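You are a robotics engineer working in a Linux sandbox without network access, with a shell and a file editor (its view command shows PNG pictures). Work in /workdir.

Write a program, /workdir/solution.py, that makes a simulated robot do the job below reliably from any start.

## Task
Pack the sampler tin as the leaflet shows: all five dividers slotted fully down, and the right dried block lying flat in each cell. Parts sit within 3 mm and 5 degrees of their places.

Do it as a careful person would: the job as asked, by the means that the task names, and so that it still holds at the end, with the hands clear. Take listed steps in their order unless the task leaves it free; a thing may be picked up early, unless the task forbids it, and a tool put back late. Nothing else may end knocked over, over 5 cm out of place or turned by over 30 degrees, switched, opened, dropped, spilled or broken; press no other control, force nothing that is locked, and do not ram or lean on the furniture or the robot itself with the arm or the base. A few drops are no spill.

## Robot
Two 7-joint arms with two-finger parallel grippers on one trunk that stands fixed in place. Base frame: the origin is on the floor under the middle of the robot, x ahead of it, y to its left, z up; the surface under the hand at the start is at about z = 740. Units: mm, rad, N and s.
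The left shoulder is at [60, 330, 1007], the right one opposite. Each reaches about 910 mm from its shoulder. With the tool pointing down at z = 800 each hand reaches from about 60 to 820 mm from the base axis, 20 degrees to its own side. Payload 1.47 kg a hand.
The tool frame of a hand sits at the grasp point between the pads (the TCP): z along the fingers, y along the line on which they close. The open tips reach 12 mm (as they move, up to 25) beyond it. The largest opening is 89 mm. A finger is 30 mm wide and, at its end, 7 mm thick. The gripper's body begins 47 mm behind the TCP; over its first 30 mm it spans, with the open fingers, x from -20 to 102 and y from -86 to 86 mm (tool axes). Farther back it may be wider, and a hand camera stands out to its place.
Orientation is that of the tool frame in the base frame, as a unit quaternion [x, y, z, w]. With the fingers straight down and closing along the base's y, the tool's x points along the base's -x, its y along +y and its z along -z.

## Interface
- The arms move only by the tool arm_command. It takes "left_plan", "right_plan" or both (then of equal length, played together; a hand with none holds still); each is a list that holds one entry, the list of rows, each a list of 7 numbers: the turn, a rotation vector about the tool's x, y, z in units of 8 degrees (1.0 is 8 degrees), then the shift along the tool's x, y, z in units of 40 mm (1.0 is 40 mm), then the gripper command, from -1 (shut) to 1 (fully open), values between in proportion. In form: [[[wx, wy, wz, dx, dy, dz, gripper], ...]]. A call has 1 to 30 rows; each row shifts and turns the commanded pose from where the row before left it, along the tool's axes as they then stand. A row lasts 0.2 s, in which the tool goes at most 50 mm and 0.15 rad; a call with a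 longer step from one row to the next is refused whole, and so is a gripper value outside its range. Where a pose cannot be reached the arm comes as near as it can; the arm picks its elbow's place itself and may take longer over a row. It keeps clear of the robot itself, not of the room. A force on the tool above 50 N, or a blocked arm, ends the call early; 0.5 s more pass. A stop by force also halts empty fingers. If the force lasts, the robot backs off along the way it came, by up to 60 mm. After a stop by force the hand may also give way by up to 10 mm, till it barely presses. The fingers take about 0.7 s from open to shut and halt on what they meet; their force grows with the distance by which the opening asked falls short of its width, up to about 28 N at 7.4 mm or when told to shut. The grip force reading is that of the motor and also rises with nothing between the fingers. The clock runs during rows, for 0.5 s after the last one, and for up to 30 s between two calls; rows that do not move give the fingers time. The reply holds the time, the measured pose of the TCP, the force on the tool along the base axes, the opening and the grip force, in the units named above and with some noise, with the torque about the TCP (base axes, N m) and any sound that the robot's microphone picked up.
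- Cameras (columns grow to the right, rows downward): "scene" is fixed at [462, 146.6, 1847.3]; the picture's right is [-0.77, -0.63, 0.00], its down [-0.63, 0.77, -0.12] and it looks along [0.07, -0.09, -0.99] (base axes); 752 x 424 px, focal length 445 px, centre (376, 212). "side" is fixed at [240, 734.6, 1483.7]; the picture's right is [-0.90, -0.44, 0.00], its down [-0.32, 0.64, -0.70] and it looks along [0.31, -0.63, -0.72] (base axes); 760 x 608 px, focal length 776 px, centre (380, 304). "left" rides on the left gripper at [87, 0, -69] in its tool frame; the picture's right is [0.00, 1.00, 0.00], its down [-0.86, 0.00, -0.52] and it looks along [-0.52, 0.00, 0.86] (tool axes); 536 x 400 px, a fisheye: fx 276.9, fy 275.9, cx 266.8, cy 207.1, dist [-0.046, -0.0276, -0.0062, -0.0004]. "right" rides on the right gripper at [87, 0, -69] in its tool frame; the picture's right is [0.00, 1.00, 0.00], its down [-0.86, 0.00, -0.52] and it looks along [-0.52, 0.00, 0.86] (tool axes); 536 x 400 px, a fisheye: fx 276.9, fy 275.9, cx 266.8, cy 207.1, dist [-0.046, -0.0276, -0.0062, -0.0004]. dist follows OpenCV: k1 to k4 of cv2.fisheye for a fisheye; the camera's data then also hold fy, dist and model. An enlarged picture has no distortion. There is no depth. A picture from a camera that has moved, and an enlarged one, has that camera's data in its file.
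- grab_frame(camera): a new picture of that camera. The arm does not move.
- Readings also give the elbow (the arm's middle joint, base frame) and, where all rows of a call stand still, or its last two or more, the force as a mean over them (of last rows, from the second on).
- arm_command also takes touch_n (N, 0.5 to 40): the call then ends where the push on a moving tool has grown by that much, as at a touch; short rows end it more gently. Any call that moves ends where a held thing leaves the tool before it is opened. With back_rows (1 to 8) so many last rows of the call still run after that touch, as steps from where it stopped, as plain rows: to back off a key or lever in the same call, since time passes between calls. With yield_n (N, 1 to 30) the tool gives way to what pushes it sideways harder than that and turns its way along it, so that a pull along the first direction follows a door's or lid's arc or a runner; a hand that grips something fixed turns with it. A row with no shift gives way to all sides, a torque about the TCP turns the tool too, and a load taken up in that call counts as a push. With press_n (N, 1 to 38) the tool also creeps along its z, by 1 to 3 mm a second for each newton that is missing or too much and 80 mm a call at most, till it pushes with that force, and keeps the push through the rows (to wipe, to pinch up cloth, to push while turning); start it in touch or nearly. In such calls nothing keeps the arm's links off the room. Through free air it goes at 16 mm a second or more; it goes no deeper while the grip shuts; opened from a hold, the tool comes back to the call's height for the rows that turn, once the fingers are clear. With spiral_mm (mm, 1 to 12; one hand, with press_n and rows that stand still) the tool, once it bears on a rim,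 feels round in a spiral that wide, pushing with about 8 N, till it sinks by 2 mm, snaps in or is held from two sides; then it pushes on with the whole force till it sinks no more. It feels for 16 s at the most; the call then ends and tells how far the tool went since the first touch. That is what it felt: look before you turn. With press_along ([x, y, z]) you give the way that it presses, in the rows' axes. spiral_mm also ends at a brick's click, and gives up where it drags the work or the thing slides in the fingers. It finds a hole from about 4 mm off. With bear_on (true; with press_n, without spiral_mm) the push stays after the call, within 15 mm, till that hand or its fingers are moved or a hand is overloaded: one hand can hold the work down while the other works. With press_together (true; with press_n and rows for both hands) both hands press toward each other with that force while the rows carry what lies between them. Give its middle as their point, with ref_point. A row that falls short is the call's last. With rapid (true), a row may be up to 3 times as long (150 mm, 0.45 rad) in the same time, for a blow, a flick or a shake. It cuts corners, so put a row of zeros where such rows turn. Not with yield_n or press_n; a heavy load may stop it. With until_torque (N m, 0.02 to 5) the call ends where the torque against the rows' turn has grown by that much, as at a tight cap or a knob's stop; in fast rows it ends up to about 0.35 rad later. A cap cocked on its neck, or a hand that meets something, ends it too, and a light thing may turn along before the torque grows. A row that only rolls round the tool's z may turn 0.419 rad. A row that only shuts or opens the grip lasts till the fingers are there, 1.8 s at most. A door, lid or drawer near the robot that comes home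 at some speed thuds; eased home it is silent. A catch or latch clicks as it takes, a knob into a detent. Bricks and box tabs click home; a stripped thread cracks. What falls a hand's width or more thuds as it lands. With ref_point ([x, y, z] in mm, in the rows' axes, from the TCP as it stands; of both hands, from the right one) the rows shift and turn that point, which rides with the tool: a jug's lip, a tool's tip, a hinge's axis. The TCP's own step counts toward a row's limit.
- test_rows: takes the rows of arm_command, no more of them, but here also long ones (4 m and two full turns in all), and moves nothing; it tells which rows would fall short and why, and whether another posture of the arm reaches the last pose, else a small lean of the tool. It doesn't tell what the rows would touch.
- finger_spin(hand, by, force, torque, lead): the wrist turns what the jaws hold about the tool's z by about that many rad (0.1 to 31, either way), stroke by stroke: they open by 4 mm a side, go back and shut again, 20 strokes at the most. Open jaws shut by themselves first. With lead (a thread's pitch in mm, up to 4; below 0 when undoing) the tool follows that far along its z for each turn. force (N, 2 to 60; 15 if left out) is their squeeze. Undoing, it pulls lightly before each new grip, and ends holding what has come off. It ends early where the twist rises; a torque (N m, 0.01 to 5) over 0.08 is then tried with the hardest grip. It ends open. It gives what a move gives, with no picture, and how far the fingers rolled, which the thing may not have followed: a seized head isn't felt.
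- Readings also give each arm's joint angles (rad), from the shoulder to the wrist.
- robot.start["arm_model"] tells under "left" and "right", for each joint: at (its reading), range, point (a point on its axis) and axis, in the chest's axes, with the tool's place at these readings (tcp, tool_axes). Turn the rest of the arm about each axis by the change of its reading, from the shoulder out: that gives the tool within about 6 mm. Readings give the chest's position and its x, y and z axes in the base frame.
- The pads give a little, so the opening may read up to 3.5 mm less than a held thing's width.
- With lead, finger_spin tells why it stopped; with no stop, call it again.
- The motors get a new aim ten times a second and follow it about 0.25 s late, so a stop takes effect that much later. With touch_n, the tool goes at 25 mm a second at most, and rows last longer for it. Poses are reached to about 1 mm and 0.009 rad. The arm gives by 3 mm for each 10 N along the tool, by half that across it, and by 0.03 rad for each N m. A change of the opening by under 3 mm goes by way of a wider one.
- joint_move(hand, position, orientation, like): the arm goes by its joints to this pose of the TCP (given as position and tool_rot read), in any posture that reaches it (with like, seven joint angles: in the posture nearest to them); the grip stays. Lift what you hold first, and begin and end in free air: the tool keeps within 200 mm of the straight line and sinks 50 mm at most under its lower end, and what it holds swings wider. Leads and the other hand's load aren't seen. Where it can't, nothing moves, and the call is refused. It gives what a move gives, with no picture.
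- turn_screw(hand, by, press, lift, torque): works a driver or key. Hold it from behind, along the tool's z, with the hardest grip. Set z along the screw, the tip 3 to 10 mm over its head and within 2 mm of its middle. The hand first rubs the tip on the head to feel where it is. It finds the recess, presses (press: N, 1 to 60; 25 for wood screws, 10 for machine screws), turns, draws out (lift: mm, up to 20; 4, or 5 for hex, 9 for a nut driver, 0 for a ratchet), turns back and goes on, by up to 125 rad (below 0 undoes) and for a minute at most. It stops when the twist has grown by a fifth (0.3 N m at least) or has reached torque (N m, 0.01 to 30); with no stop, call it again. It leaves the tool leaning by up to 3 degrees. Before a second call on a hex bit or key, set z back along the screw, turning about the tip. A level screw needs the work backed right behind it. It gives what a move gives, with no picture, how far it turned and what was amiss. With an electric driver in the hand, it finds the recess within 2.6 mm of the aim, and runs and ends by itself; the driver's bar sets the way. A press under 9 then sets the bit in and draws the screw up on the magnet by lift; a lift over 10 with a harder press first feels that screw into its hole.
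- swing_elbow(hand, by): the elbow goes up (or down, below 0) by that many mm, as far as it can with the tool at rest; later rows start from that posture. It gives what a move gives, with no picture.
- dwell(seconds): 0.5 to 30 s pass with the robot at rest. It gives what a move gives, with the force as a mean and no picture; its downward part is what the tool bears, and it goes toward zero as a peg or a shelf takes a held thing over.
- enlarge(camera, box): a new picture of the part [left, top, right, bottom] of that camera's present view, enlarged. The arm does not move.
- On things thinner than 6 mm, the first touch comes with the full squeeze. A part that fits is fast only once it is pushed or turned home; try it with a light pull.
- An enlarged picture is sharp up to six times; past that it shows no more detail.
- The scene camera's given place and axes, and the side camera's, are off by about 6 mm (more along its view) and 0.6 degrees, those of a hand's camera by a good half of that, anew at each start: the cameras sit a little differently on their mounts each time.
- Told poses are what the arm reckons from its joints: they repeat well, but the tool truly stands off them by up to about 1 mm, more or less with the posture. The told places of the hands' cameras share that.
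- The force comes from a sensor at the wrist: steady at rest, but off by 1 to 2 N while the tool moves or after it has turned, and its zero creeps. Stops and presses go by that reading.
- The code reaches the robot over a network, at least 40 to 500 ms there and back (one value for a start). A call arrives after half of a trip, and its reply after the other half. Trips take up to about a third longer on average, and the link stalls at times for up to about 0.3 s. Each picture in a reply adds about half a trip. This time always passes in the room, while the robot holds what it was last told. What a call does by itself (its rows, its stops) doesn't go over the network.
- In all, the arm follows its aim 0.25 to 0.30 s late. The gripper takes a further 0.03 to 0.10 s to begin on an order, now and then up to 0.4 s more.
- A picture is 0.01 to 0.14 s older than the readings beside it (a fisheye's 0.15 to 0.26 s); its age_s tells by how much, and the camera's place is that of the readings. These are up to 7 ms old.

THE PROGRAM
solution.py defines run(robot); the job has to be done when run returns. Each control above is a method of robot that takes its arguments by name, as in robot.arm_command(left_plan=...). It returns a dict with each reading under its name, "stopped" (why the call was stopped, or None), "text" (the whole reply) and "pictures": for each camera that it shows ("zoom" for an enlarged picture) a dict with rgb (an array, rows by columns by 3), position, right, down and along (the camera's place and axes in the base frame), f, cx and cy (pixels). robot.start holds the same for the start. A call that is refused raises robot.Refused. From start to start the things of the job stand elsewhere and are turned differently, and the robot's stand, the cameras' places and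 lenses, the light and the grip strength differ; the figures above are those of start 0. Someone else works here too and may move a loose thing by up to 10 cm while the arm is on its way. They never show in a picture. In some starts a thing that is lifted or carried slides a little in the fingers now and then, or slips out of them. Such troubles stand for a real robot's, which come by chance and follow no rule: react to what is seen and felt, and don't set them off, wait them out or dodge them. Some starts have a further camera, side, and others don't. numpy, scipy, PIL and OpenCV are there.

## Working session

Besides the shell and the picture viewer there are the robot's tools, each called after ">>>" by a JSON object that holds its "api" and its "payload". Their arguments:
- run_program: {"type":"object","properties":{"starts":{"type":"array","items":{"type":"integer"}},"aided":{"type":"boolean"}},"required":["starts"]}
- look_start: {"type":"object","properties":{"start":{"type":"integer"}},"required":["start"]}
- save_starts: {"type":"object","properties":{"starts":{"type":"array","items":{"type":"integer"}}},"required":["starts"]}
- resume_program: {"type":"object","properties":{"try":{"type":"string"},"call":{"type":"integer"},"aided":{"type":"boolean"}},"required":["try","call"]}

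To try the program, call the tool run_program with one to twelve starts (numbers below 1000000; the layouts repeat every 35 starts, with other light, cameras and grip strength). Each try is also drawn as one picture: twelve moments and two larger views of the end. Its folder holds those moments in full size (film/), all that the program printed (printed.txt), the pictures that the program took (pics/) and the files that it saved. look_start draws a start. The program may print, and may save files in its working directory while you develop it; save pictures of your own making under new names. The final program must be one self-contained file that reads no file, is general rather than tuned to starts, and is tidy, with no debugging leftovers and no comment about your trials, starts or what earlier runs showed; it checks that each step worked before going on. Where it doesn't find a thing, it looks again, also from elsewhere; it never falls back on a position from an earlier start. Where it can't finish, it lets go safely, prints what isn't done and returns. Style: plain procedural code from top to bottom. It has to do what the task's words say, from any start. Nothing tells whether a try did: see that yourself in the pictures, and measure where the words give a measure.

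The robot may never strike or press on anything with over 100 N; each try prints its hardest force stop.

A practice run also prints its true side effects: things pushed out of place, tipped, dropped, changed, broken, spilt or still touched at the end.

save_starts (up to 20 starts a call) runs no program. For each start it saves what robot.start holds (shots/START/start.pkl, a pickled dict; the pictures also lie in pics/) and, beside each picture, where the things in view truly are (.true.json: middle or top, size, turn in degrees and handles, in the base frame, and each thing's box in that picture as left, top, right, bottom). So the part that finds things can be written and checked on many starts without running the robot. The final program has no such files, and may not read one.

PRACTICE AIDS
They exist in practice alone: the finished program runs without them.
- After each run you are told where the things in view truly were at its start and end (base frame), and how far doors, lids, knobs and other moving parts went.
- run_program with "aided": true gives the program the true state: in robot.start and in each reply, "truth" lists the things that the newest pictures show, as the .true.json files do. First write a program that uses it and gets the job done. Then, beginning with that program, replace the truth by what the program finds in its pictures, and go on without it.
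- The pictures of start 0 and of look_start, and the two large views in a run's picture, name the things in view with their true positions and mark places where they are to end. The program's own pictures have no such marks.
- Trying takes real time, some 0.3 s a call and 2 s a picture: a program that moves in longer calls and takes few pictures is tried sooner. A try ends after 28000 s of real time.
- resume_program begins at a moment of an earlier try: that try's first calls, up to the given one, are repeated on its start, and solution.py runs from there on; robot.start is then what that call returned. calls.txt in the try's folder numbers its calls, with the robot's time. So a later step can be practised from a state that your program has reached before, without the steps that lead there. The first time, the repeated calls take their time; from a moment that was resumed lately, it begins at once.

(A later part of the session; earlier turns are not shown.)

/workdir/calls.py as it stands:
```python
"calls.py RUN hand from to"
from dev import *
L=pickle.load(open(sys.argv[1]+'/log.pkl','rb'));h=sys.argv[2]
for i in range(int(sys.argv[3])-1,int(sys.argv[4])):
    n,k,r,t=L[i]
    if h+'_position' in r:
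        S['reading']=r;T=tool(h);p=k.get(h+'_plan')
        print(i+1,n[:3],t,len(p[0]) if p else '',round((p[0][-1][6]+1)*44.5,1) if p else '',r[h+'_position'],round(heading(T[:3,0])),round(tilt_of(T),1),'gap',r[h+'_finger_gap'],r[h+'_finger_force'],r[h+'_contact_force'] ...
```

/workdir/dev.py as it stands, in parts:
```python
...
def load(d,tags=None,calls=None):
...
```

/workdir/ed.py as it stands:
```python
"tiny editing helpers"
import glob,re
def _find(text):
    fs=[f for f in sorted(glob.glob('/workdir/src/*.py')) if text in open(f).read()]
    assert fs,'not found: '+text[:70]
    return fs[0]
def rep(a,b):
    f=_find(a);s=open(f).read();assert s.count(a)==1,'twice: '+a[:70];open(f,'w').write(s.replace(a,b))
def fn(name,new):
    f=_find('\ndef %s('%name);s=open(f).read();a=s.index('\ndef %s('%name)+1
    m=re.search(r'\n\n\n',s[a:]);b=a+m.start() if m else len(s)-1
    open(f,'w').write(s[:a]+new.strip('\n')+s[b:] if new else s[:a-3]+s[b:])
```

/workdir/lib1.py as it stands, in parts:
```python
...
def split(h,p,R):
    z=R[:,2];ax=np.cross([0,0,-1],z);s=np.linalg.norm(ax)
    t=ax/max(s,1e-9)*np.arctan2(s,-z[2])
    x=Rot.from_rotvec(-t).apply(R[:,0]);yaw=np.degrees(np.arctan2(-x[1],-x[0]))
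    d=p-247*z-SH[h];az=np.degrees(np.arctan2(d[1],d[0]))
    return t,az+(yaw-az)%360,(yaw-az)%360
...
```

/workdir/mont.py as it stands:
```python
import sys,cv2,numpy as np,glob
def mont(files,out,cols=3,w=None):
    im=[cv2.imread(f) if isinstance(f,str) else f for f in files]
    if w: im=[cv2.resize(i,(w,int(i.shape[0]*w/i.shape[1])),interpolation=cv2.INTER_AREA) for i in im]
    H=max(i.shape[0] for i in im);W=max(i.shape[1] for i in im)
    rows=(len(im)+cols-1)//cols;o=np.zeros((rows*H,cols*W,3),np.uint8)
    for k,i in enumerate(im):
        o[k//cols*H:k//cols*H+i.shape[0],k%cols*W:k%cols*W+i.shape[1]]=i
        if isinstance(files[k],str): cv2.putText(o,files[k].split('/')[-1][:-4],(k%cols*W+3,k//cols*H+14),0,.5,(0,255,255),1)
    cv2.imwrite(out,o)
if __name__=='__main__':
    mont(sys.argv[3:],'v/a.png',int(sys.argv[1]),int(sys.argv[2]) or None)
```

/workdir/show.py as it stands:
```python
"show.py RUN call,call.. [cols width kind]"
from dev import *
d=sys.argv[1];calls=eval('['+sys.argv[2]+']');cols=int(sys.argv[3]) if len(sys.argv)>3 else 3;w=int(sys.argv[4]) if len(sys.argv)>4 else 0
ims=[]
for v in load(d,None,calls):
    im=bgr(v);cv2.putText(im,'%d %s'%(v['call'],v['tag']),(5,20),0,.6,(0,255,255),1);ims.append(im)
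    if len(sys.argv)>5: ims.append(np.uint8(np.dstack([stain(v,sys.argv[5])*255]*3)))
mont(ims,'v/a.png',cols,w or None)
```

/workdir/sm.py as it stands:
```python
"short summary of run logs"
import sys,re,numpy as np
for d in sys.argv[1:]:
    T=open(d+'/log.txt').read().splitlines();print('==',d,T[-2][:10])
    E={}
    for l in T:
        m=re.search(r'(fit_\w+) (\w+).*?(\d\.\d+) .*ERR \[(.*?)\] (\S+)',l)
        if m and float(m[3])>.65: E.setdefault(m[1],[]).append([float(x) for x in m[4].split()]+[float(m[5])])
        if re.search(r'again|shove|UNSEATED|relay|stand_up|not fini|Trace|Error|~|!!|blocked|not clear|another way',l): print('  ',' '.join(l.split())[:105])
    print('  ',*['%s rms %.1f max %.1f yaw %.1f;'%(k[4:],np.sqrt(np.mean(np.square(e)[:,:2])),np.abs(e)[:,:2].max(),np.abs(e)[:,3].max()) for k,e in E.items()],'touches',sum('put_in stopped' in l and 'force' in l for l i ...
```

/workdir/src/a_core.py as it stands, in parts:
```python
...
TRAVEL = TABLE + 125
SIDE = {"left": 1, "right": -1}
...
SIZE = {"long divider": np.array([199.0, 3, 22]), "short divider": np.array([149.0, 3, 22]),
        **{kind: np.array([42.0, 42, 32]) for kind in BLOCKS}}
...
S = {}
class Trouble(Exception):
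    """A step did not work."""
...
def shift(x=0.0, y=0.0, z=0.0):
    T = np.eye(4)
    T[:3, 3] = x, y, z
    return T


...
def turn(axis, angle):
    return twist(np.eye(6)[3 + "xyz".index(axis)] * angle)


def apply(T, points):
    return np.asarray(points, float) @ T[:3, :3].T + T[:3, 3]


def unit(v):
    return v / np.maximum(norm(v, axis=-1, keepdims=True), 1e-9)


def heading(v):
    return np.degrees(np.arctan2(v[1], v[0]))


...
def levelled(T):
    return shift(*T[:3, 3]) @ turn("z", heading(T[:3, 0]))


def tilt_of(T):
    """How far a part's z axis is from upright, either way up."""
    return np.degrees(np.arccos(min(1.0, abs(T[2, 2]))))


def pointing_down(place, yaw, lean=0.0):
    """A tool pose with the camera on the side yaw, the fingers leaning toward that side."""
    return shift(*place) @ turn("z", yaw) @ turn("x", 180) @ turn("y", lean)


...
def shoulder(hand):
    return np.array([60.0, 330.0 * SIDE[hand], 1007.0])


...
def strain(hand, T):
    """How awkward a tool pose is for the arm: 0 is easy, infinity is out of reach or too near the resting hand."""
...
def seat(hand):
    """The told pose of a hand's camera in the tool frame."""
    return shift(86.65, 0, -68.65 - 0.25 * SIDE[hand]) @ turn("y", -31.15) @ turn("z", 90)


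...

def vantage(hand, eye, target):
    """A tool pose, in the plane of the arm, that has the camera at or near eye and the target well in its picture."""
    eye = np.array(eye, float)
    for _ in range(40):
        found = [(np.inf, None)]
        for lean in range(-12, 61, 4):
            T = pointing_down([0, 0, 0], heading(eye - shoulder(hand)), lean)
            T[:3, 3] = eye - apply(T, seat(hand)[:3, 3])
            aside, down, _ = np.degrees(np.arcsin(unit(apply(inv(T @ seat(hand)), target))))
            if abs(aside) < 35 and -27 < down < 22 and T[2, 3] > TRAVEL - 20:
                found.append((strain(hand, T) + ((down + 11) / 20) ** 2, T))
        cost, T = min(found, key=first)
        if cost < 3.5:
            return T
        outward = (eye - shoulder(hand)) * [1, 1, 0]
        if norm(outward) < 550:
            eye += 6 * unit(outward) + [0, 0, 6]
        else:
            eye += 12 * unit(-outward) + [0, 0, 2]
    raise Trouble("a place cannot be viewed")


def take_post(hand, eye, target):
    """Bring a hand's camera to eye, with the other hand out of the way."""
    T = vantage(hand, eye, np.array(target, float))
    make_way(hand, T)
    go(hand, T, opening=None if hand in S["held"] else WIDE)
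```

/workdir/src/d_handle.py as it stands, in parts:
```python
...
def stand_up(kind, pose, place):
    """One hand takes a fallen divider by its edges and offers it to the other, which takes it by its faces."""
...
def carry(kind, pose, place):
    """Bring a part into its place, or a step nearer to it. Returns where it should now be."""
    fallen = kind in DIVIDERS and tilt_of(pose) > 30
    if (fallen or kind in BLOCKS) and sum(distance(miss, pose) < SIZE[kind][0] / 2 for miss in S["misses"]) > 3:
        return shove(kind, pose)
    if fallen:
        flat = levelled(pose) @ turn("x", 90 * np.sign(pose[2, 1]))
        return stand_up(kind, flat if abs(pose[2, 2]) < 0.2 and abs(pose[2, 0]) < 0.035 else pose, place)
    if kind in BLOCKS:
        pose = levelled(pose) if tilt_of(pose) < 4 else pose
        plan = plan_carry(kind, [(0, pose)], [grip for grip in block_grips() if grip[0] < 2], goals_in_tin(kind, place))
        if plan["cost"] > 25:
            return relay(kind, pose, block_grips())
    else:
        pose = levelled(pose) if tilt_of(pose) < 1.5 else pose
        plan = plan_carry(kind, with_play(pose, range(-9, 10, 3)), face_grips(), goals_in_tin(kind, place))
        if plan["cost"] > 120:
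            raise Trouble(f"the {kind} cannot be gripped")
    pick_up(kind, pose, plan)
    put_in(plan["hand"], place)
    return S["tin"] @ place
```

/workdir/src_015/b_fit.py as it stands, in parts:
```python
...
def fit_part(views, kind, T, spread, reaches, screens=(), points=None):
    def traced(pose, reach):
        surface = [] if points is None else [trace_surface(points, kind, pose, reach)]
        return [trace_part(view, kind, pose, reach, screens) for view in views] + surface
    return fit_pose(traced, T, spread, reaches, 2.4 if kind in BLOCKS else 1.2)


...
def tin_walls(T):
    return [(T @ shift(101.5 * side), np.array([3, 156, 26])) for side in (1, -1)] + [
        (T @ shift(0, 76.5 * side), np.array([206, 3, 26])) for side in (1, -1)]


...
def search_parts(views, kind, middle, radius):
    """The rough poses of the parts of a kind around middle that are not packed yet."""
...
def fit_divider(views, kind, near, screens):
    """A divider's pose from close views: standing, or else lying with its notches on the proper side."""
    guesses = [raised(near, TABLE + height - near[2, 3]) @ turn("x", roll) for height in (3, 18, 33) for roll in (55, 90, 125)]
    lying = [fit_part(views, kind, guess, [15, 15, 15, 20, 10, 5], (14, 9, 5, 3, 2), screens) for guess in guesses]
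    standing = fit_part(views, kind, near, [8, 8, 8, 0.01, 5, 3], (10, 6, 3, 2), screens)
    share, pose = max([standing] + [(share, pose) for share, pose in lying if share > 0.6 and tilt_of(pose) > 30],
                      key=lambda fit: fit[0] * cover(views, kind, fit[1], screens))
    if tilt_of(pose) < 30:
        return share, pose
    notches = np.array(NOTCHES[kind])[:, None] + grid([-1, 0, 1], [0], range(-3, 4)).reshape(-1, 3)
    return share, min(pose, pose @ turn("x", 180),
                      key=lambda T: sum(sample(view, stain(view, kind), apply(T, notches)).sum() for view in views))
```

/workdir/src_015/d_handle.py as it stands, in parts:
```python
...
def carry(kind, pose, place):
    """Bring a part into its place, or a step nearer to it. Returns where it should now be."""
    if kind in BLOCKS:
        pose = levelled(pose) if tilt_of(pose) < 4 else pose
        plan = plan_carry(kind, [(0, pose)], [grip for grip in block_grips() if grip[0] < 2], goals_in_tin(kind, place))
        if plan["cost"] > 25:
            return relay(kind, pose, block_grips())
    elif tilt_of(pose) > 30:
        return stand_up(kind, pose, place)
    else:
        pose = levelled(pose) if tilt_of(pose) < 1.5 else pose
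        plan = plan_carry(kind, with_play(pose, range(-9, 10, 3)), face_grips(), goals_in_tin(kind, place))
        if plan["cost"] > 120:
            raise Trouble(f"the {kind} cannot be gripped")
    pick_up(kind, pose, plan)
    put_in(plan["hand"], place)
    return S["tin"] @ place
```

>>> {"api": "run_program", "payload": {"starts": [50,54,3,4], "aided": true}}

```text
start 50: the program ran to its end; ended at 3147 s after 1999 calls; force stops 0; side effects: none; picture: runs/016_start50/film.png
truly, at the start (base frame, mm): sampler tin middle [652.0, 146.0, 758.0], turned 173.0 degrees; long divider middle [548.0, 431.0, 758.0], turned -80.0 degrees; long divider middle [592.0, 439.0, 758.0], turned -80.0 degrees; short divider middle [636.0, 447.0, 758.0], turned -80.0 degrees; short divider middle [681.0, 454.0, 758.0], turned -80.0 degrees; short divider middle [725.0, 462.0, 758.0], turned -80.0 degrees; dried beef block middle [562.0, -17.0, 771.0], turned -88.0 degrees; dried beef block middle [562.0, -89.0, 771.0], turned -89.0 degrees; dried beef block middle [562.0, -161.0, 771.0], turned -93.0 degrees; dried beef block middle [562.0, -233.0, 771.0], turned -88.0 degrees; dried strawberry block middle [643.0, 5.0, 771.0], turned 178.0 degrees; dried strawberry block middle [636.0, -89.0, 771.0], turned -90.0 degrees; dried corn block middle [636.0, -161.0, 771.0], turned -86.0 degrees; dried corn block middle [646.0, -276.0, 767.0], turned 24.0 degrees; dried corn block middle [710.0, -17.0, 771.0], turned -93.0 degrees; dried corn block middle [710.0, -89.0, 771.0], turned -93.0 degrees
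truly, at the end (base frame, mm): sampler tin middle [653.0, 145.0, 758.0], turned 173.0 degrees; long divider middle [656.0, 170.0, 760.0], turned 173.0 degrees; long divider middle [651.0, 120.0, 760.0], turned 173.0 degrees; short divider middle [654.0, 145.0, 760.0], turned 83.0 degrees; short divider middle [703.0, 139.0, 760.0], turned 84.0 degrees; short divider middle [604.0, 151.0, 760.0], turned -97.0 degrees; dried beef block middle [734.0, 186.0, 765.0], turned 83.0 degrees; dried beef block middle [572.0, 103.0, 765.0], turned 84.0 degrees; dried beef block middle [629.0, 148.0, 765.0], turned -96.0 degrees; dried beef block middle [677.0, 142.0, 765.0], turned -6.0 degrees; dried strawberry block middle [721.0, 87.0, 765.0], turned -95.0 degrees; dried strawberry block middle [585.0, 205.0, 765.0], turned 175.0 degrees; dried corn block middle [634.0, 199.0, 765.0], turned -95.0 degrees; dried corn block middle [578.0, 155.0, 765.0], turned 171.0 degrees; dried corn block middle [674.0, 92.0, 765.0], turned 173.0 degrees; dried corn block middle [729.0, 136.0, 765.0], turned 172.0 degrees

start 54: the program ran to its end; ended at 2528 s after 1853 calls; force stops 0; side effects: none; picture: runs/016_start54/film.png
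truly, at the start (base frame, mm): sampler tin middle [695.0, 59.0, 758.0], turned -170.0 degrees; long divider middle [596.0, 285.0, 758.0], turned -90.0 degrees; long divider middle [641.0, 285.0, 758.0], turned -90.0 degrees; short divider middle [686.0, 285.0, 758.0], turned -90.0 degrees; short divider middle [731.0, 285.0, 758.0], turned -90.0 degrees; short divider middle [776.0, 285.0, 758.0], turned -90.0 degrees; dried beef block middle [607.0, -160.0, 771.0], turned -97.0 degrees; dried beef block middle [597.0, -232.0, 771.0], turned -97.0 degrees; dried beef block middle [586.0, -303.0, 771.0], turned -102.0 degrees; dried beef block middle [575.0, -374.0, 771.0], turned -97.0 degrees; dried strawberry block middle [681.0, -171.0, 771.0], turned -100.0 degrees; dried strawberry block middle [670.0, -243.0, 771.0], turned -99.0 degrees; dried corn block middle [659.0, -314.0, 771.0], turned -95.0 degrees; dried corn block middle [643.0, -400.0, 771.0], turned 117.0 degrees; dried corn block middle [754.0, -182.0, 771.0], turned -101.0 degrees; dried corn block middle [743.0, -254.0, 771.0], turned -102.0 degrees
truly, at the end (base frame, mm): sampler tin middle [695.0, 60.0, 758.0], turned -171.0 degrees; long divider middle [692.0, 84.0, 760.0], turned -171.0 degrees; long divider middle [700.0, 36.0, 760.0], turned 9.0 degrees; short divider middle [696.0, 60.0, 760.0], turned -80.0 degrees; short divider middle [745.0, 68.0, 760.0], turned -81.0 degrees; short divider middle [646.0, 52.0, 760.0], turned 99.0 degrees; dried beef block middle [720.0, 64.0, 765.0], turned -81.0 degrees; dried beef block middle [628.0, -2.0, 765.0], turned -81.0 degrees; dried beef block middle [670.0, 57.0, 765.0], turned -80.0 degrees; dried beef block middle [761.0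, 122.0, 765.0], turned 8.0 degrees; dried strawberry block middle [777.0, 23.0, 765.0], turned -81.0 degrees; dried strawberry block middle [613.0, 98.0, 765.0], turned -81.0 degrees; dried corn block middle [620.0, 48.0, 765.0], turned -83.0 degrees; dried corn block middle [662.0, 104.0, 765.0], turned -169.0 degrees; dried corn block middle [728.0, 15.0, 765.0], turned -80.0 degrees; dried corn block middle [769.0, 73.0, 765.0], turned -82.0 degrees

start 3: the program ran to its end; ended at 2814 s after 1804 calls; force stops 0; side effects: none; picture: runs/016_start3/film.png
truly, at the start (base frame, mm): sampler tin middle [604.0, 82.0, 758.0], turned -66.0 degrees; long divider middle [541.0, 368.0, 758.0], turned -91.0 degrees; long divider middle [586.0, 367.0, 758.0], turned -91.0 degrees; short divider middle [631.0, 366.0, 758.0], turned -91.0 degrees; short divider middle [676.0, 365.0, 758.0], turned -91.0 degrees; short divider middle [721.0, 364.0, 758.0], turned -91.0 degrees; dried beef block middle [568.0, -119.0, 771.0], turned -90.0 degrees; dried beef block middle [566.0, -191.0, 771.0], turned -90.0 degrees; dried beef block middle [565.0, -263.0, 771.0], turned -95.0 degrees; dried beef block middle [563.0, -335.0, 771.0], turned -90.0 degrees; dried strawberry block middle [642.0, -120.0, 771.0], turned -93.0 degrees; dried strawberry block middle [651.0, -204.0, 771.0], turned -76.0 degrees; dried corn block middle [639.0, -264.0, 771.0], turned -88.0 degrees; dried corn block middle [637.0, -336.0, 771.0], turned -95.0 degrees; dried corn block middle [706.0, -102.0, 771.0], turned 156.0 degrees; dried corn block middle [714.0, -194.0, 771.0], turned -94.0 degrees
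truly, at the end (base frame, mm): sampler tin middle [611.0, 85.0, 758.0], turned -68.0 degrees; long divider middle [588.0, 76.0, 760.0], turned 112.0 degrees; long divider middle [635.0, 95.0, 760.0], turned 112.0 degrees; short divider middle [611.0, 85.0, 760.0], turned -158.0 degrees; short divider middle [630.0, 38.0, 760.0], turned -158.0 degrees; short divider middle [593.0, 132.0, 760.0], turned -157.0 degrees; dried beef block middle [620.0, 62.0, 765.0], turned 22.0 degrees; dried beef block middle [603.0, 108.0, 765.0], turned -158.0 degrees; dried beef block middle [685.0, 33.0, 765.0], turned -156.0 degrees; dried beef block middle [536.0, 136.0, 765.0], turned 113.0 degrees; dried strawberry block middle [629.0, 174.0, 765.0], turned -158.0 degrees; dried strawberry block middle [594.0, -4.0, 765.0], turned 24.0 degrees; dried corn block middle [583.0, 154.0, 765.0], turned -160.0 degrees; dried corn block middle [650.0, 127.0, 765.0], turned -158.0 degrees; dried corn block middle [639.0, 14.0, 765.0], turned -161.0 degrees; dried corn block middle [574.0, 43.0, 765.0], turned -69.0 degrees

start 4: the program ran to its end; ended at 2125 s after 1636 calls; force stops 0; side effects: none; picture: runs/016_start4/film.png
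truly, at the start (base frame, mm): sampler tin middle [645.0, 12.0, 758.0], turned 91.0 degrees; long divider middle [600.0, 275.0, 758.0], turned -82.0 degrees; long divider middle [645.0, 281.0, 758.0], turned -82.0 degrees; short divider middle [689.0, 288.0, 758.0], turned -82.0 degrees; short divider middle [734.0, 294.0, 758.0], turned -82.0 degrees; short divider middle [779.0, 300.0, 758.0], turned -82.0 degrees; dried beef block middle [624.0, -169.0, 771.0], turned -85.0 degrees; dried beef block middle [628.0, -241.0, 771.0], turned -86.0 degrees; dried beef block middle [632.0, -313.0, 771.0], turned -90.0 degrees; dried beef block middle [645.0, -439.0, 763.0], turned -67.0 degrees; dried strawberry block middle [695.0, -152.0, 771.0], turned 8.0 degrees; dried strawberry block middle [702.0, -237.0, 771.0], turned -87.0 degrees; dried corn block middle [706.0, -309.0, 771.0], turned -83.0 degrees; dried corn block middle [710.0, -381.0, 771.0], turned -90.0 degrees; dried corn block middle [772.0, -161.0, 771.0], turned -89.0 degrees; dried corn block middle [776.0, -233.0, 771.0], turned -90.0 degrees
truly, at the end (base frame, mm): sampler tin middle [645.0, 12.0, 758.0], turned 91.0 degrees; long divider middle [670.0, 13.0, 760.0], turned -89.0 degrees; long divider middle [620.0, 12.0, 760.0], turned -89.0 degrees; short divider middle [645.0, 13.0, 760.0], turned 1.0 degrees; short divider middle [646.0, -38.0, 760.0], turned 1.0 degrees; short divider middle [644.0, 63.0, 760.0], turned 1.0 degrees; dried beef block middle [594.0, 87.0, 765.0], turned 91.0 degrees; dried beef block middle [645.0, -13.0, 765.0], turned 1.0 degrees; dried beef block middle [696.0, -61.0, 765.0], turned 1.0 degrees; dried beef block middle [644.0, 38.0, 765.0], turned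 1.0 degrees; dried strawberry block middle [695.0, 88.0, 765.0], turned 1.0 degrees; dried strawberry block middle [595.0, -65.0, 765.0], turned -90.0 degrees; dried corn block middle [695.0, 38.0, 765.0], turned 1.0 degrees; dried corn block middle [644.0, 87.0, 765.0], turned -87.0 degrees; dried corn block middle [647.0, -63.0, 765.0], turned 0.0 degrees; dried corn block middle [595.0, -13.0, 765.0], turned 0.0 degrees
```

```bash
cd /workdir && python sm.py runs/016_* | head -120
```

```text
== runs/016_start3 1798 2801 
   trying again: SABOTAGE long divider 0.95
   trying again: SABOTAGE long divider 0.97
   UNSEATED long divider [-25.3 -23.5 2.4 -89. -11.4 22.9]
   223 372 stand_up
   ! 272 put_in stopped in row 5 (left hand): it sank and bears again, or is (783.9, 1.7)
   297 517 stand_up
   297 517 relay
   322 561 stand_up
   trying again: SABOTAGE beef 0.39
   618 1046 relay
   803 1327 relay
   trying again: SABOTAGE pea 1.00
   935 1527 relay
   964 1575 relay
   trying again: SABOTAGE pea 0.82
   UNSEATED pea [ 1. 2.8 -0. 0.1 0.1 -1.4]
   trying again: SABOTAGE corn 0.69
   1340 2154 relay
   trying again: SABOTAGE strawberry 0.82
   UNSEATED beef [-2.9 -1.4 0.1 0. -0. -0.8]
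   tin rms 0.7 max 1.8 yaw 0.5; divider rms 1.0 max 1.8 yaw 0.6; block rms 0.6 max 1.6 yaw 43.7; touches 3 measure 21
== runs/016_start4 1630 2112 
   trying again: SABOTAGE short divider 0.48
   311 441 stand_up
   trying again: SABOTAGE beef 0.84
   trying again: SABOTAGE beef 0.56
   684 932 relay
   720 984 relay
   trying again: the pea has moved
   trying again: SABOTAGE pea 0.49
   961 1304 relay
   991 1350 relay
   trying again: SABOTAGE corn 1.00
   trying again: SABOTAGE corn 0.14
   tin rms 0.5 max 1.5 yaw 0.5; divider rms 0.7 max 1.8 yaw 0.5; block rms 0.6 max 1.2 yaw 11.7; touches 0 measure 17
== runs/016_start50 1993 3134 
   trying again: stopped in row 1 (left hand): the held thing left the tool; the commanded pose is now the m
   ! 201 put_in stopped in row 5 (left hand): it sank and bears again, or is (783.4, 1.2)
   trying again: SABOTAGE short divider 0.07
   280 471 stand_up
   280 471 relay
   trying again: the fingers met something beside the short divider
   334 564 stand_up
   334 564 relay
   trying again: the fingers met something beside the short divider
   385 656 stand_up
   385 656 relay
   trying again: the fingers met something beside the short divider
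   434 742 stand_up
   434 742 relay
   trying again: the fingers met something beside the short divider
   485 829 shove
   502 863 stand_up
   502 863 relay
   trying again: the fingers met something beside the short divider
   555 958 stand_up
   trying again: SABOTAGE short divider 0.90
   717 1238 stand_up
   717 1238 relay
   748 1288 stand_up
   trying again: SABOTAGE beef 0.68
   916 1549 relay
   945 1594 relay
   trying again: SABOTAGE beef 0.77
   1190 1972 relay
   1260 2074 relay
   trying again: SABOTAGE pea 0.75
   trying again: SABOTAGE pea 0.10
   trying again: SABOTAGE pea 0.56
   tin rms 0.5 max 3.2 yaw 0.7; divider rms 0.5 max 1.4 yaw 0.8; block rms 0.6 max 1.7 yaw 11.3; touches 2 measure 20
== runs/016_start54 1847 2517 
   trying again: SABOTAGE short divider 0.30
   237 348 stand_up
   trying again: the fingers met something beside the short divider
   289 431 stand_up
   trying again: the fingers met something beside the short divider
   341 510 stand_up
   trying again: the fingers met something beside the short divider
   393 590 stand_up
   trying again: the fingers met something beside the short divider
   445 670 shove
   462 702 stand_up
   trying again: the fingers met something beside the short divider
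   516 788 stand_up
   trying again: a place cannot be viewed
   734 1102 relay
   trying again: SABOTAGE beef 0.98
   878 1294 relay
   trying again: SABOTAGE beef 0.38
   trying again: SABOTAGE beef 0.36
   1365 1926 relay
   trying again: SABOTAGE strawberry 0.47
   1556 2177 relay
   1630 2272 relay
   tin rms 1.1 max 2.7 yaw 0.8; divider rms 0.8 max 2.6 yaw 0.6; block rms 0.8 max 1.6 yaw 37.1; touches 0 measure 16
```

```bash
cd /workdir && awk '$1>=225 && $1<=640 || ($2>=225 && $2<=640 && $1=="!")' runs/016_start54/log.txt | grep -v fit_tin | cut -c1-170 | head -40; python show.py runs/016_start54 '*range(228,246),*range(455,470),*range(510,540)' 4 400
```

```text
 228  330 survey 0 3 4 2 4 2
 237  348 fit_divider short divider 0.79 [685.1 253.8 754.6] ERR [ 0.1  0.8 -1.4] -0.3 tilt 73.1/90
 237  348 stand_up
 237  348 pick_up short divider left cost 1.0 lean 90 off -42 tilt 17
      ! 244 pick_up stopped in row 6 (left hand): the force on the tool changed  (784.8, 2.0)
 280  412 survey 0 3 4 2 4 2
 289  431 fit_divider short divider 0.78 [685.2 253.9 754.6] ERR [ 0.2  0.9 -1.4] -0.2 tilt 73.8/90
 289  431 stand_up
 289  431 pick_up short divider left cost 4.8 lean 90 off -42 tilt 16
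      ! 296 pick_up stopped in row 6 (left hand): the force on the tool changed  (784.9, 2.3)
 332  493 survey 0 3 4 2 4 2
 341  510 fit_divider short divider 0.78 [685.2 254.  754.5] ERR [ 0.2  1.  -1.5] -0.3 tilt 72.4/90
 341  510 stand_up
 341  510 pick_up short divider left cost 9.3 lean 90 off -42 tilt 18
      ! 348 pick_up stopped in row 6 (left hand): the force on the tool changed  (785.2, 1.9)
 384  572 survey 0 4 4 2 4 2
 393  590 fit_divider short divider 0.81 [685.3 253.8 754.5] ERR [ 0.3  0.8 -1.5] -0.2 tilt 72.6/90
 393  590 stand_up
 393  590 pick_up short divider left cost 13.2 lean 90 off -42 tilt 17
      ! 400 pick_up stopped in row 5 (left hand): the force on the tool changed  (785.1, 2.0)
 436  652 survey 0 3 4 2 4 2
 445  670 fit_divider short divider 0.76 [685.3 253.9 754.8] ERR [ 0.3  0.9 -1.2] -0.2 tilt 72.0/90
 445  670 shove
 445  670 nudge
      ! 450 nudge stopped in row 10 (left hand): the force on the tool changed (782.5, 0.3)
 462  702 fit_divider short divider 0.77 [662.  253.7 754.5] ERR [ 0.   0.7 -1.5] 0.1 tilt 75.2/90
 462  702 stand_up
 462  702 pick_up short divider left cost 0.3 lean 90 off -42 tilt 15
      ! 471 pick_up stopped in row 4 (left hand): the force on the tool changed  (784.5, 0.5)
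 507  769 survey 0 3 4 2 4 2
 516  788 fit_divider short divider 0.77 [661.5 253.7 755.3] ERR [-0.5  0.7 -0.7] -0.2 tilt 84.4/90
 516  788 stand_up
 516  788 pick_up short divider left cost 0.5 lean 90 off 42 tilt 0
      ! 521 pick_up stopped in row 9 (left hand): the force on the tool changed  (779.5, 1.2)
 524  805 close_on 22.0 11.5
 536  826 close_on 2.8 17.3
 585  895 survey 0 3 4 2 4 2
 594  916 fit_divider short divider 0.98 [695.   61.6 759.5] ERR [-0.   1.6 -0.5] 0.5 tilt 0.1/1
 603  929 fit_divider short divider 0.94 [730.8 285.7 755.8] ERR [-0.2  0.7 -2.2] 0.3 tilt 0.2/0
 603  929 pick_up short divider left cost 2.2 lean 10 off 0 tilt 10
```

View /workdir/v/a.png

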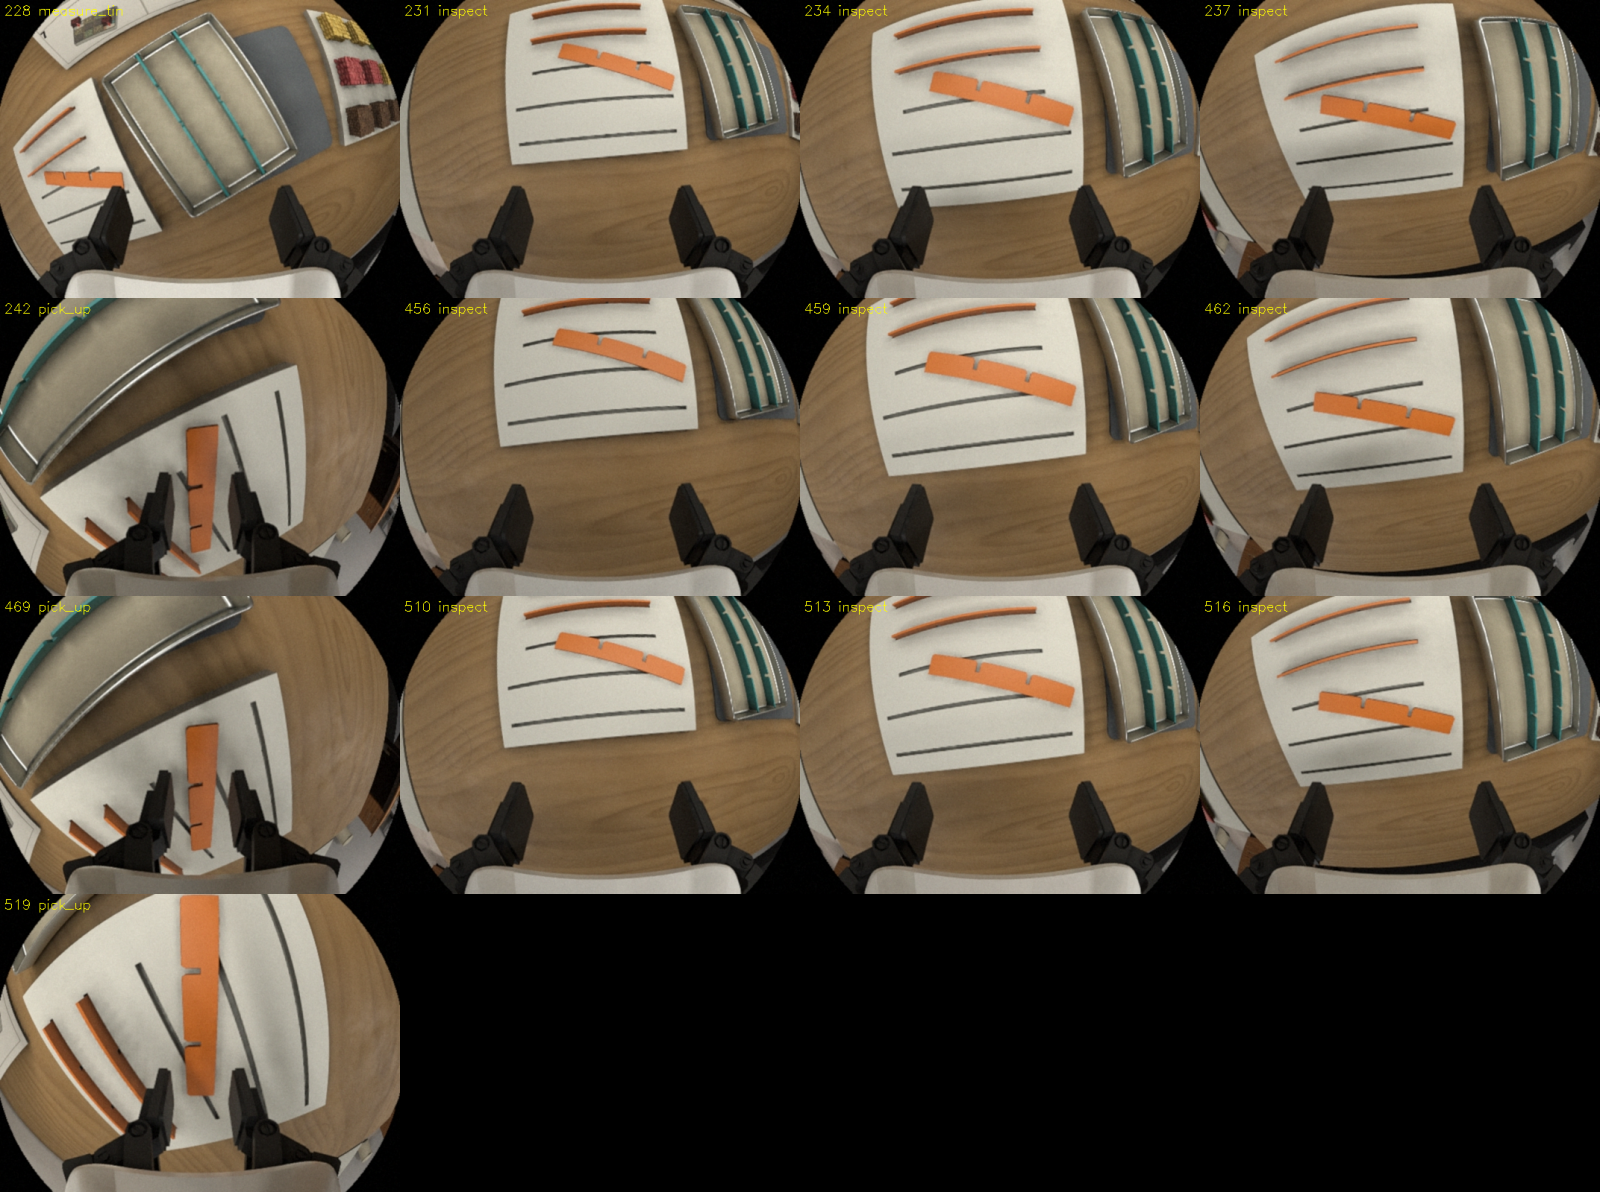

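```bash
cd /workdir && python calls.py runs/016_start54 left 543 553 | cut -c1-150; cat > t11.py <<'EOF'
from dev import *
import re
for d in sorted(glob.glob('runs/016_*')):
    for l in open(d+'/log.txt'):
        m=re.match(r'\s*(\d+)\s+\d+ fit_divider (\w+ divider) (\S+) \[(.*?)\].*tilt (\S+)/(\d+)',l)
        if m and (float(m[5])>20 or int(m[6])>20):
            c=int(m[1]);V=[v for v in load(d,['inspect'],range(c-10,c+1))][-3:];kind=m[2]
            L=pickle.load(open(d+'/log.pkl','rb'));st=L[c-1][2]['state'];S.update(tin=st['tin'],packed=st['packed'])
            p=np.array(m[4].split(),float);near=min(search_parts(V,kind,p[:2],220),key=lambda T:norm(T[:3,3]-p))
            scr=tin_walls(S["tin"]) + [(S["tin"] @ place, SIZE[name]) for name, place in S["packed"]]
            sh,T=fit_divider(V,kind,near,scr)
            t=min([t for t in V[-1]['truth'] if kind in t['name']],key=lambda t:norm(t['centre']-p))
            flat=levelled(T)@turn('y',-np.degrees(np.arcsin(T[2,0])))@turn('x',90*np.sign(T[2,1]))
            s2,T2=fit_part(V,kind,flat,[5,5,5,.01,5,5],(5,3,2),scr)
            old=SIZE[kind].copy();SIZE[kind]=old+[1,0,1];s3,T3=fit_part(V,kind,T,[15,15,15,20,10,5],(5,3,2),scr);s4,T4=fit_part(V,kind,flat,[5,5,5,.01,5,5],(5,3,2),scr);SIZE[kind]=old
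            print(d[5:],c,kind[:4],'true',t['tilt'],t['centre'][2],'| %.2f tilt %.0f pitch %.1f z %.1f| flat %.2f z %.1f | +1 %.2f tilt %.0f z %.1f flat %.2f'%(sh,tilt_of(T),np.degrees(np.arcsin(T[2,0])),T[2,3],s2,T2[2,3],s3,tilt_of(T3),T3[2,3],s4))
EOF
python t11.py | head -40
```

```text
543 arm put_in   [379.8, 369.8, 989.9] 0 0.3 gap 39.6 0.1 [-0.8, 0.0, 0.3]  
544 dwe put_in   [379.8, 369.8, 989.9] 0 0.3 gap 39.6 0.0 [-0.7, -0.1, 0.3]  
545 arm put_in   [379.7, 369.8, 989.9] 0 0.3 gap 39.6 0.1 [-1.0, 0.2, 0.1]  
546 arm let_go   [379.8, 369.8, 989.9] 0 0.3 gap 39.6 0.1 [-1.0, 0.3, 0.2]  
547 dwe let_go   [379.8, 369.8, 989.9] 0 0.3 gap 39.6 0.1 [-0.9, 0.1, 0.0]  
548 arm let_go   [379.8, 369.8, 989.9] 0 0.3 gap 39.6 0.0 [-0.9, 0.3, 0.3]  
549 arm let_go   [379.8, 369.8, 989.9] 0 0.3 gap 39.6 0.1 [-0.9, 0.0, 0.3]  
550 arm let_go   [379.8, 369.8, 989.9] 0 0.3 gap 39.6 0.1 [-0.9, 0.0, 0.2]  
551 dwe let_go   [379.8, 369.8, 989.9] 0 0.3 gap 39.6 0.0 [-0.8, 0.1, 0.2]  
552 arm let_go   [379.8, 369.8, 989.9] 0 0.3 gap 39.6 0.1 [-1.0, 0.1, 0.2]  
553 arm let_go   [379.8, 369.8, 989.9] 0 0.3 gap 39.6 0.2 [-0.8, 0.1, 0.3]  
016_start3 223 long true 87 763.0 | 0.92 tilt 89 pitch 7.3 z 761.2| flat 0.92 z 761.2 | +1 0.91 tilt 89 z 760.7 flat 0.90
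016_start3 297 long true 90 772.0 | 0.88 tilt 90 pitch -0.0 z 770.9| flat 0.88 z 771.0 | +1 0.92 tilt 89 z 770.6 flat 0.92
016_start3 322 long true 90 741.0 | 0.93 tilt 88 pitch -0.2 z 740.3| flat 0.93 z 740.3 | +1 0.88 tilt 81 z 739.9 flat 0.81
016_start4 311 shor true 90 756.0 | 0.86 tilt 88 pitch -0.1 z 755.1| flat 0.84 z 755.1 | +1 0.69 tilt 82 z 753.9 flat 0.67
016_start50 280 shor true 90 756.0 | 0.79 tilt 80 pitch 0.1 z 754.2| flat 0.77 z 753.7 | +1 0.64 tilt 76 z 753.2 flat 0.54
016_start50 334 shor true 90 756.0 | 0.74 tilt 72 pitch 0.0 z 754.8| flat 0.77 z 754.2 | +1 0.67 tilt 67 z 753.8 flat 0.52
016_start50 385 shor true 90 756.0 | 0.78 tilt 72 pitch 0.2 z 754.8| flat 0.71 z 754.4 | +1 0.66 tilt 68 z 753.9 flat 0.53
016_start50 434 shor true 90 756.0 | 0.76 tilt 73 pitch 0.1 z 754.8| flat 0.74 z 753.9 | +1 0.67 tilt 69 z 753.9 flat 0.53
016_start50 485 shor true 90 756.0 | 0.77 tilt 81 pitch 0.3 z 754.6| flat 0.76 z 754.1 | +1 0.62 tilt 77 z 753.7 flat 0.52
016_start50 502 shor true 90 756.0 | 0.82 tilt 75 pitch 0.2 z 754.5| flat 0.76 z 753.8 | +1 0.76 tilt 70 z 753.6 flat 0.53
016_start50 555 shor true 90 756.0 | 0.79 tilt 80 pitch 0.3 z 754.3| flat 0.79 z 753.6 | +1 0.63 tilt 76 z 753.4 flat 0.54
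016_start50 717 shor true 90 746.0 | 0.93 tilt 90 pitch -0.6 z 745.5| flat 0.93 z 745.5 | +1 0.87 tilt 86 z 745.0 flat 0.89
016_start50 748 shor true 90 741.0 | 0.93 tilt 89 pitch -0.3 z 741.6| flat 0.92 z 741.6 | +1 0.93 tilt 89 z 741.0 flat 0.93
016_start54 237 shor true 90 756.0 | 0.78 tilt 73 pitch 0.2 z 754.6| flat 0.76 z 754.2 | +1 0.71 tilt 69 z 753.6 flat 0.53
016_start54 289 shor true 90 756.0 | 0.78 tilt 74 pitch 0.2 z 754.6| flat 0.78 z 754.1 | +1 0.66 tilt 71 z 753.5 flat 0.56
016_start54 341 shor true 90 756.0 | 0.78 tilt 72 pitch -0.1 z 754.4| flat 0.77 z 754.1 | +1 0.68 tilt 70 z 753.6 flat 0.54
016_start54 393 shor true 90 756.0 | 0.81 tilt 73 pitch 0.1 z 754.5| flat 0.77 z 753.9 | +1 0.67 tilt 70 z 753.5 flat 0.59
016_start54 445 shor true 90 756.0 | 0.76 tilt 72 pitch -0.0 z 754.8| flat 0.75 z 754.4 | +1 0.66 tilt 69 z 753.9 flat 0.54
016_start54 462 shor true 90 756.0 | 0.76 tilt 75 pitch -0.2 z 754.5| flat 0.78 z 754.6 | +1 0.72 tilt 70 z 753.6 flat 0.54
016_start54 516 shor true 90 756.0 | 0.78 tilt 88 pitch 0.4 z 754.9| flat 0.77 z 754.7 | +1 0.58 tilt 76 z 754.3 flat 0.54
```

```bash
cd /workdir && sed -i 's/old+\[1,0,1\]/old-[1,0,1]/' t11.py && python t11.py | cut -d'|' -f1,4 | head -20; cat > t12.py <<'EOF'
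from dev import *
bad={}
for hand in SIDE:
  print(hand)
  for x in range(850,299,-50):
    row=''
    for y in range(550,-551,-50):
        n=0
        for yaw in (0,45,90,135):
            g=shift(x,y,760)@turn('z',yaw)
            for e in apply(g,[(0,80,195),(0,-80,195)]):
                try: vantage(hand,e,g[:3,3])
                except Trouble: n+=1
        row+=' '+('.' if n==0 else str(n))
    print(x,row)
  break
EOF
time python t12.py
```

```text
016_start3 223 long true 87 763.0 | +1 0.76 tilt 89 z 761.8 flat 0.79
016_start3 297 long true 90 772.0 | +1 0.66 tilt 82 z 772.1 flat 0.62
016_start3 322 long true 90 741.0 | +1 0.94 tilt 86 z 740.6 flat 0.95
016_start4 311 shor true 90 756.0 | +1 0.87 tilt 88 z 756.0 flat 0.88
016_start50 280 shor true 90 756.0 | +1 0.93 tilt 88 z 755.0 flat 0.94
016_start50 334 shor true 90 756.0 | +1 0.91 tilt 80 z 755.7 flat 0.93
016_start50 385 shor true 90 756.0 | +1 0.90 tilt 81 z 755.7 flat 0.91
016_start50 434 shor true 90 756.0 | +1 0.91 tilt 81 z 755.6 flat 0.93
016_start50 485 shor true 90 756.0 | +1 0.92 tilt 89 z 755.5 flat 0.94
016_start50 502 shor true 90 756.0 | +1 0.95 tilt 82 z 755.3 flat 0.95
016_start50 555 shor true 90 756.0 | +1 0.95 tilt 88 z 755.1 flat 0.96
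016_start50 717 shor true 90 746.0 | +1 0.93 tilt 89 z 746.2 flat 0.94
016_start50 748 shor true 90 741.0 | +1 0.72 tilt 89 z 742.4 flat 0.64
016_start54 237 shor true 90 756.0 | +1 0.92 tilt 83 z 755.5 flat 0.92
016_start54 289 shor true 90 756.0 | +1 0.92 tilt 84 z 755.4 flat 0.93
016_start54 341 shor true 90 756.0 | +1 0.92 tilt 83 z 755.4 flat 0.92
016_start54 393 shor true 90 756.0 | +1 0.92 tilt 83 z 755.3 flat 0.93
016_start54 445 shor true 90 756.0 | +1 0.91 tilt 83 z 755.7 flat 0.91
016_start54 462 shor true 90 756.0 | +1 0.91 tilt 84 z 755.5 flat 0.92
016_start54 516 shor true 90 756.0 | +1 0.89 tilt 87 z 755.9 flat 0.90
left
850  . . 1 1 1 1 1 1 . . . . . . . . . . . 4 5 8 8
800  1 1 1 . . . 1 1 1 1 1 . . . . . . . . . 4 5 8
750  . . . . . . . . . . 2 1 1 . . . . . . . 1 6 7
700  . . . . . . . . . . . . 1 1 1 . . . . 1 3 4 7
650  . . . . . . . . . . . . . . 1 1 . . 2 3 4 5 7
600  . . . . . . . . . . . . . . . 1 1 2 4 5 5 7 8
550  . . . . . . . . . . . . . . . . 1 4 5 6 8 8 8
500  . . . . . . . . . . . . . . . . . 4 6 8 8 8 8
450  . . . . . . . . . . . . . . . . . 3 8 8 8 8 8
400  . . . . . . . . . . . . . . . . . . 8 8 8 8 8
350  . . . . . . . . . . . . . . . . . . 5 8 8 8 8
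300  . . . . . . . . . . . . . . . . . . . 6 7 6 6
real	2m2.698s
user	2m2.806s
sys	0m0.056s
```

```bash
cd /workdir && cat > t12.py <<'EOF'
from dev import *
hand='left';g0=shift(700,-100,760)
for yaw in (0,45,90,135):
    g=g0@turn('z',yaw)
    for e in apply(g,[(0,80,195),(0,-80,195)]):
        try: T=vantage(hand,e,g[:3,3]);print(yaw,e,(T@seat(hand))[:3,3],tilt_of(T).round(),strain(hand,T).round(1))
        except Trouble:
            print('fail',e);eye=e.copy();target=g[:3,3]
            for _ in range(14):
                o=[]
                for lean in range(-12, 61, 8):
                    T = pointing_down([0, 0, 0], heading(eye - shoulder(hand)), lean)
                    T[:3, 3] = eye - apply(T, seat(hand)[:3, 3])
                    aside, down, _ = np.degrees(np.arcsin(unit(apply(inv(T @ seat(hand)), target))))
                    o.append('%d/%d/%.0f'%(down,T[2,3],strain(hand,T)))
                print(eye.round(),round(aside),*o[3:]);eye+=2*(12*unit((shoulder(hand)-eye)*[1,1,0])+[0,0,2])
EOF
python t12.py
```

```text
0 [700. -20. 955.] [700. -20. 955.] 20.0 0.0
0 [ 700. -180.  955.] [ 700. -180.  955.] 16.0 0.1
fail [643.43 -43.43 955.  ]
[643. -43. 955.] 5 -40/869/0 -32/860/0 -24/853/inf -16/848/inf -8/845/inf 0/844/inf 6/845/inf
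[623. -30. 959.] 4 -46/873/0 -38/864/0 -30/857/inf -22/852/inf -14/849/inf -6/848/inf 1/849/inf
[603. -18. 963.] 4 -50/877/0 -42/868/0 -34/861/inf -26/856/inf -18/853/inf -10/852/inf -2/853/inf
[583.  -5. 967.] 4 -54/881/0 -46/872/1 -38/865/inf -31/860/inf -23/857/inf -15/856/inf -7/857/inf
[563.   8. 971.] 4 -58/885/0 -50/876/1 -42/869/inf -34/864/inf -26/861/inf -18/860/inf -10/861/inf
[542.  21. 975.] 3 -61/889/0 -53/880/1 -45/873/inf -37/868/inf -29/865/inf -21/864/inf -13/865/inf
[522.  34. 979.] 3 -64/893/0 -56/884/1 -48/877/inf -40/872/inf -32/869/inf -24/868/inf -16/869/inf
[502.  47. 983.] 3 -66/897/0 -58/888/1 -50/881/inf -42/876/inf -34/873/inf -26/872/inf -18/873/inf
[482.  60. 987.] 3 -68/901/0 -60/892/1 -53/885/inf -45/880/inf -37/877/inf -29/876/inf -21/877/inf
[462.  73. 991.] 3 -70/905/0 -62/896/1 -54/889/inf -46/884/inf -38/881/inf -30/880/inf -22/881/inf
[441.  86. 995.] 2 -72/909/0 -64/900/2 -56/893/inf -48/888/inf -40/885/inf -32/884/inf -24/885/inf
[421.  99. 999.] 2 -74/913/1 -66/904/3 -58/897/inf -50/892/inf -42/889/inf -34/888/inf -26/889/inf
[ 401.  112. 1003.] 2 -75/917/2 -67/908/inf -59/901/inf -51/896/inf -43/893/inf -35/892/inf -27/893/inf
[ 381.  125. 1007.] 2 -76/921/4 -68/912/inf -60/905/inf -52/900/inf -44/897/inf -36/896/inf -28/897/inf
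45 [ 756.57 -156.57  955.  ] [ 756.57 -156.57  955.  ] 24.0 0.7
90 [ 620. -100.  955.] [ 620. -100.  955.] 24.0 0.8
90 [ 780. -100.  955.] [ 780. -100.  955.] 20.0 0.5
135 [ 643.43 -156.57  955.  ] [ 643.43 -156.57  955.  ] 20.0 0.0
135 [756.57 -43.43 955.  ] [756.57 -43.43 955.  ] 12.0 0.0
```

```bash
cd /workdir && cat > e3.py <<'EOF'
from ed import *
fn('vantage','''
def vantage(hand, eye, target):
    """A tool pose, in the plane of the arm, that has the camera at or near eye and the target well in its picture."""
    yaw = heading(eye - shoulder(hand))
    ways = apply(turn("z", yaw), [(-1, 0, 0.15), (0.7, 0, 0.7), (1, 0, 0)])
    poses = [pointing_down(eye, yaw, lean) @ shift(*-seat(hand)[:3, 3]) for lean in range(-12, 61, 4)]
    for length, way in itertools.product(range(0, 400, 10), ways):
        found = [(np.inf, None)]
        for T in shift(*length * way) @ poses:
            aside, down, _ = np.degrees(np.arcsin(unit(apply(inv(T @ seat(hand)), target))))
            if abs(aside) < 35 and -27 < down < 22 and T[2, 3] > TRAVEL - 20:
                found.append((strain(hand, T) + ((down + 11) / 20) ** 2, T))
        cost, T = min(found, key=first)
        if cost < 3.5:
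            return T
    raise Trouble("a place cannot be viewed")
''')
rep('T = vantage(hand, eye, np.array(target, float))','T = vantage(hand, eye, target)')
rep('''        return share, pose
    notches =''','''        return share, pose
    flat = levelled(pose) @ turn("x", 90 * np.sign(pose[2, 1]))
    flat_share, flat = fit_part(views, kind, flat, [5, 5, 5, 0.01, 5, 0.01], (5, 3, 2), screens)
    if flat_share > share - 0.12 and abs(pose[2, 0]) < 0.025:
        pose = flat
    notches =''')
rep('''        flat = levelled(pose) @ turn("x", 90 * np.sign(pose[2, 1]))
        return stand_up(kind, flat if abs(pose[2, 2]) < 0.2 and abs(pose[2, 0]) < 0.035 else pose, place)
''','''        return stand_up(kind, pose, place)
''')
EOF
python e3.py; cat > t12.py <<'EOF'
from dev import *
hand='left'
for x in range(900,249,-50):
    row=''
    for y in range(650,-251,-75):
        n=0
        for yaw in (0,45,90,135):
            g=shift(x,y,760)@turn('z',yaw)
            for e in apply(g,[(0,80,195),(0,-80,195)]):
                try: vantage(hand,e,g[:3,3])
                except Trouble: n+=1
        row+=' '+('.' if n==0 else str(n))
    print(x,row)
EOF
time python t12.py; python t11.py | cut -d'|' -f1,2 | awk '{printf "%s/%s ", $10,$5}'; grep -n -B3 -A8 relay runs/016_start4/log.txt | grep -v "fit_tin\|close_on" | cut -c1-140 | head -40
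```

```text
900  . . . . . . . . . . . . .
850  . . . . . . . . . . . . .
800  . . . . . . . . . . . . .
750  . . . . . . . . . . . . .
700  . . . . . . . . . . . . .
650  . . . . . . . . . . . . .
600  . . . . . . . . . . . . .
550  . . . . . . . . . . . . 1
500  . . . . . . . . . . . . 1
450  . . . . . . . . . . . . .
400  . . . . . . . . . . . . .
350  . . . . . . . . . . . . .
300  . . . . . . . . . . . . .
250  . . . . . . . . . . . . .
89/87 90/90 90/90 90/90 90/90 90/90 90/90 90/90 90/90 90/90 90/90 90/90 90/90 90/90 90/90 90/90 90/90 90/90 90/90 90/90 115- 672  921 fit_block beef 0.99 [645.  -12.6 765.1] ERR [-0.   0.4  0.1] -0.3 tilt 2.5/0
116-          SEATED beef [ 0.2  0.  -0.1 -0.1  0.3 -0.2]
117- 684  932 fit_block beef 1.0 [ 674.6 -117.3  763.8] ERR [-0.4  0.7 -0.2] 11.7 tilt 77.6/101
118: 684  932 relay
119- 684  932 pick_up beef right cost 20.7 lean 85 off 0 tilt 8
121- 720  984 fit_block beef 1.0 [429.5  -1.5 761.1] ERR [ 0.5 -0.5  0.1] -0.1 tilt 89.9/90
122: 720  984 relay
123- 720  984 pick_up beef right cost 10.8 lean 45 off 0 tilt 45
125- 747 1027 fit_block beef 1.0 [429.8   0.3 756.3] ERR [-0.2 -0.7  0.3] 0.3 tilt 0.4/180
126- 747 1027 pick_up beef right cost 0.6 lean 0 off 0 tilt 0
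130- 780 1071 fit_block beef 0.82 [593.6  86.4 764.8] ERR [-0.4 -0.6 -0.2] -3.8 tilt 0.5/180
--
151- 949 1288 survey 0 0 0 1 4 2
152- 961 1304 fit_block pea 0.98 [ 713.7 -195.   789. ] 
153: 961 1304 relay
154- 961 1304 pick_up pea right cost 21.9 lean 90 off -11 tilt 49
156-      ! 975 set_down stopped in row 9 (right hand): the force on the tool changed (796.4, 0.3)
157- 991 1350 fit_block pea 0.99 [430.9  -1.1 761.1] 
158: 991 1350 relay
159- 991 1350 pick_up pea right cost 11.1 lean 45 off 0 tilt 43
161-1020 1394 fit_block pea 0.99 [429.   -1.1 756.1] 
162-1020 1394 pick_up pea right cost 1.8 lean 0 off 0 tilt 0
166-1055 1441 fit_block pea 0.95 [595.1  35.6 765.6] 
real	0m37.297s
user	0m37.442s
sys	0m0.024s
```

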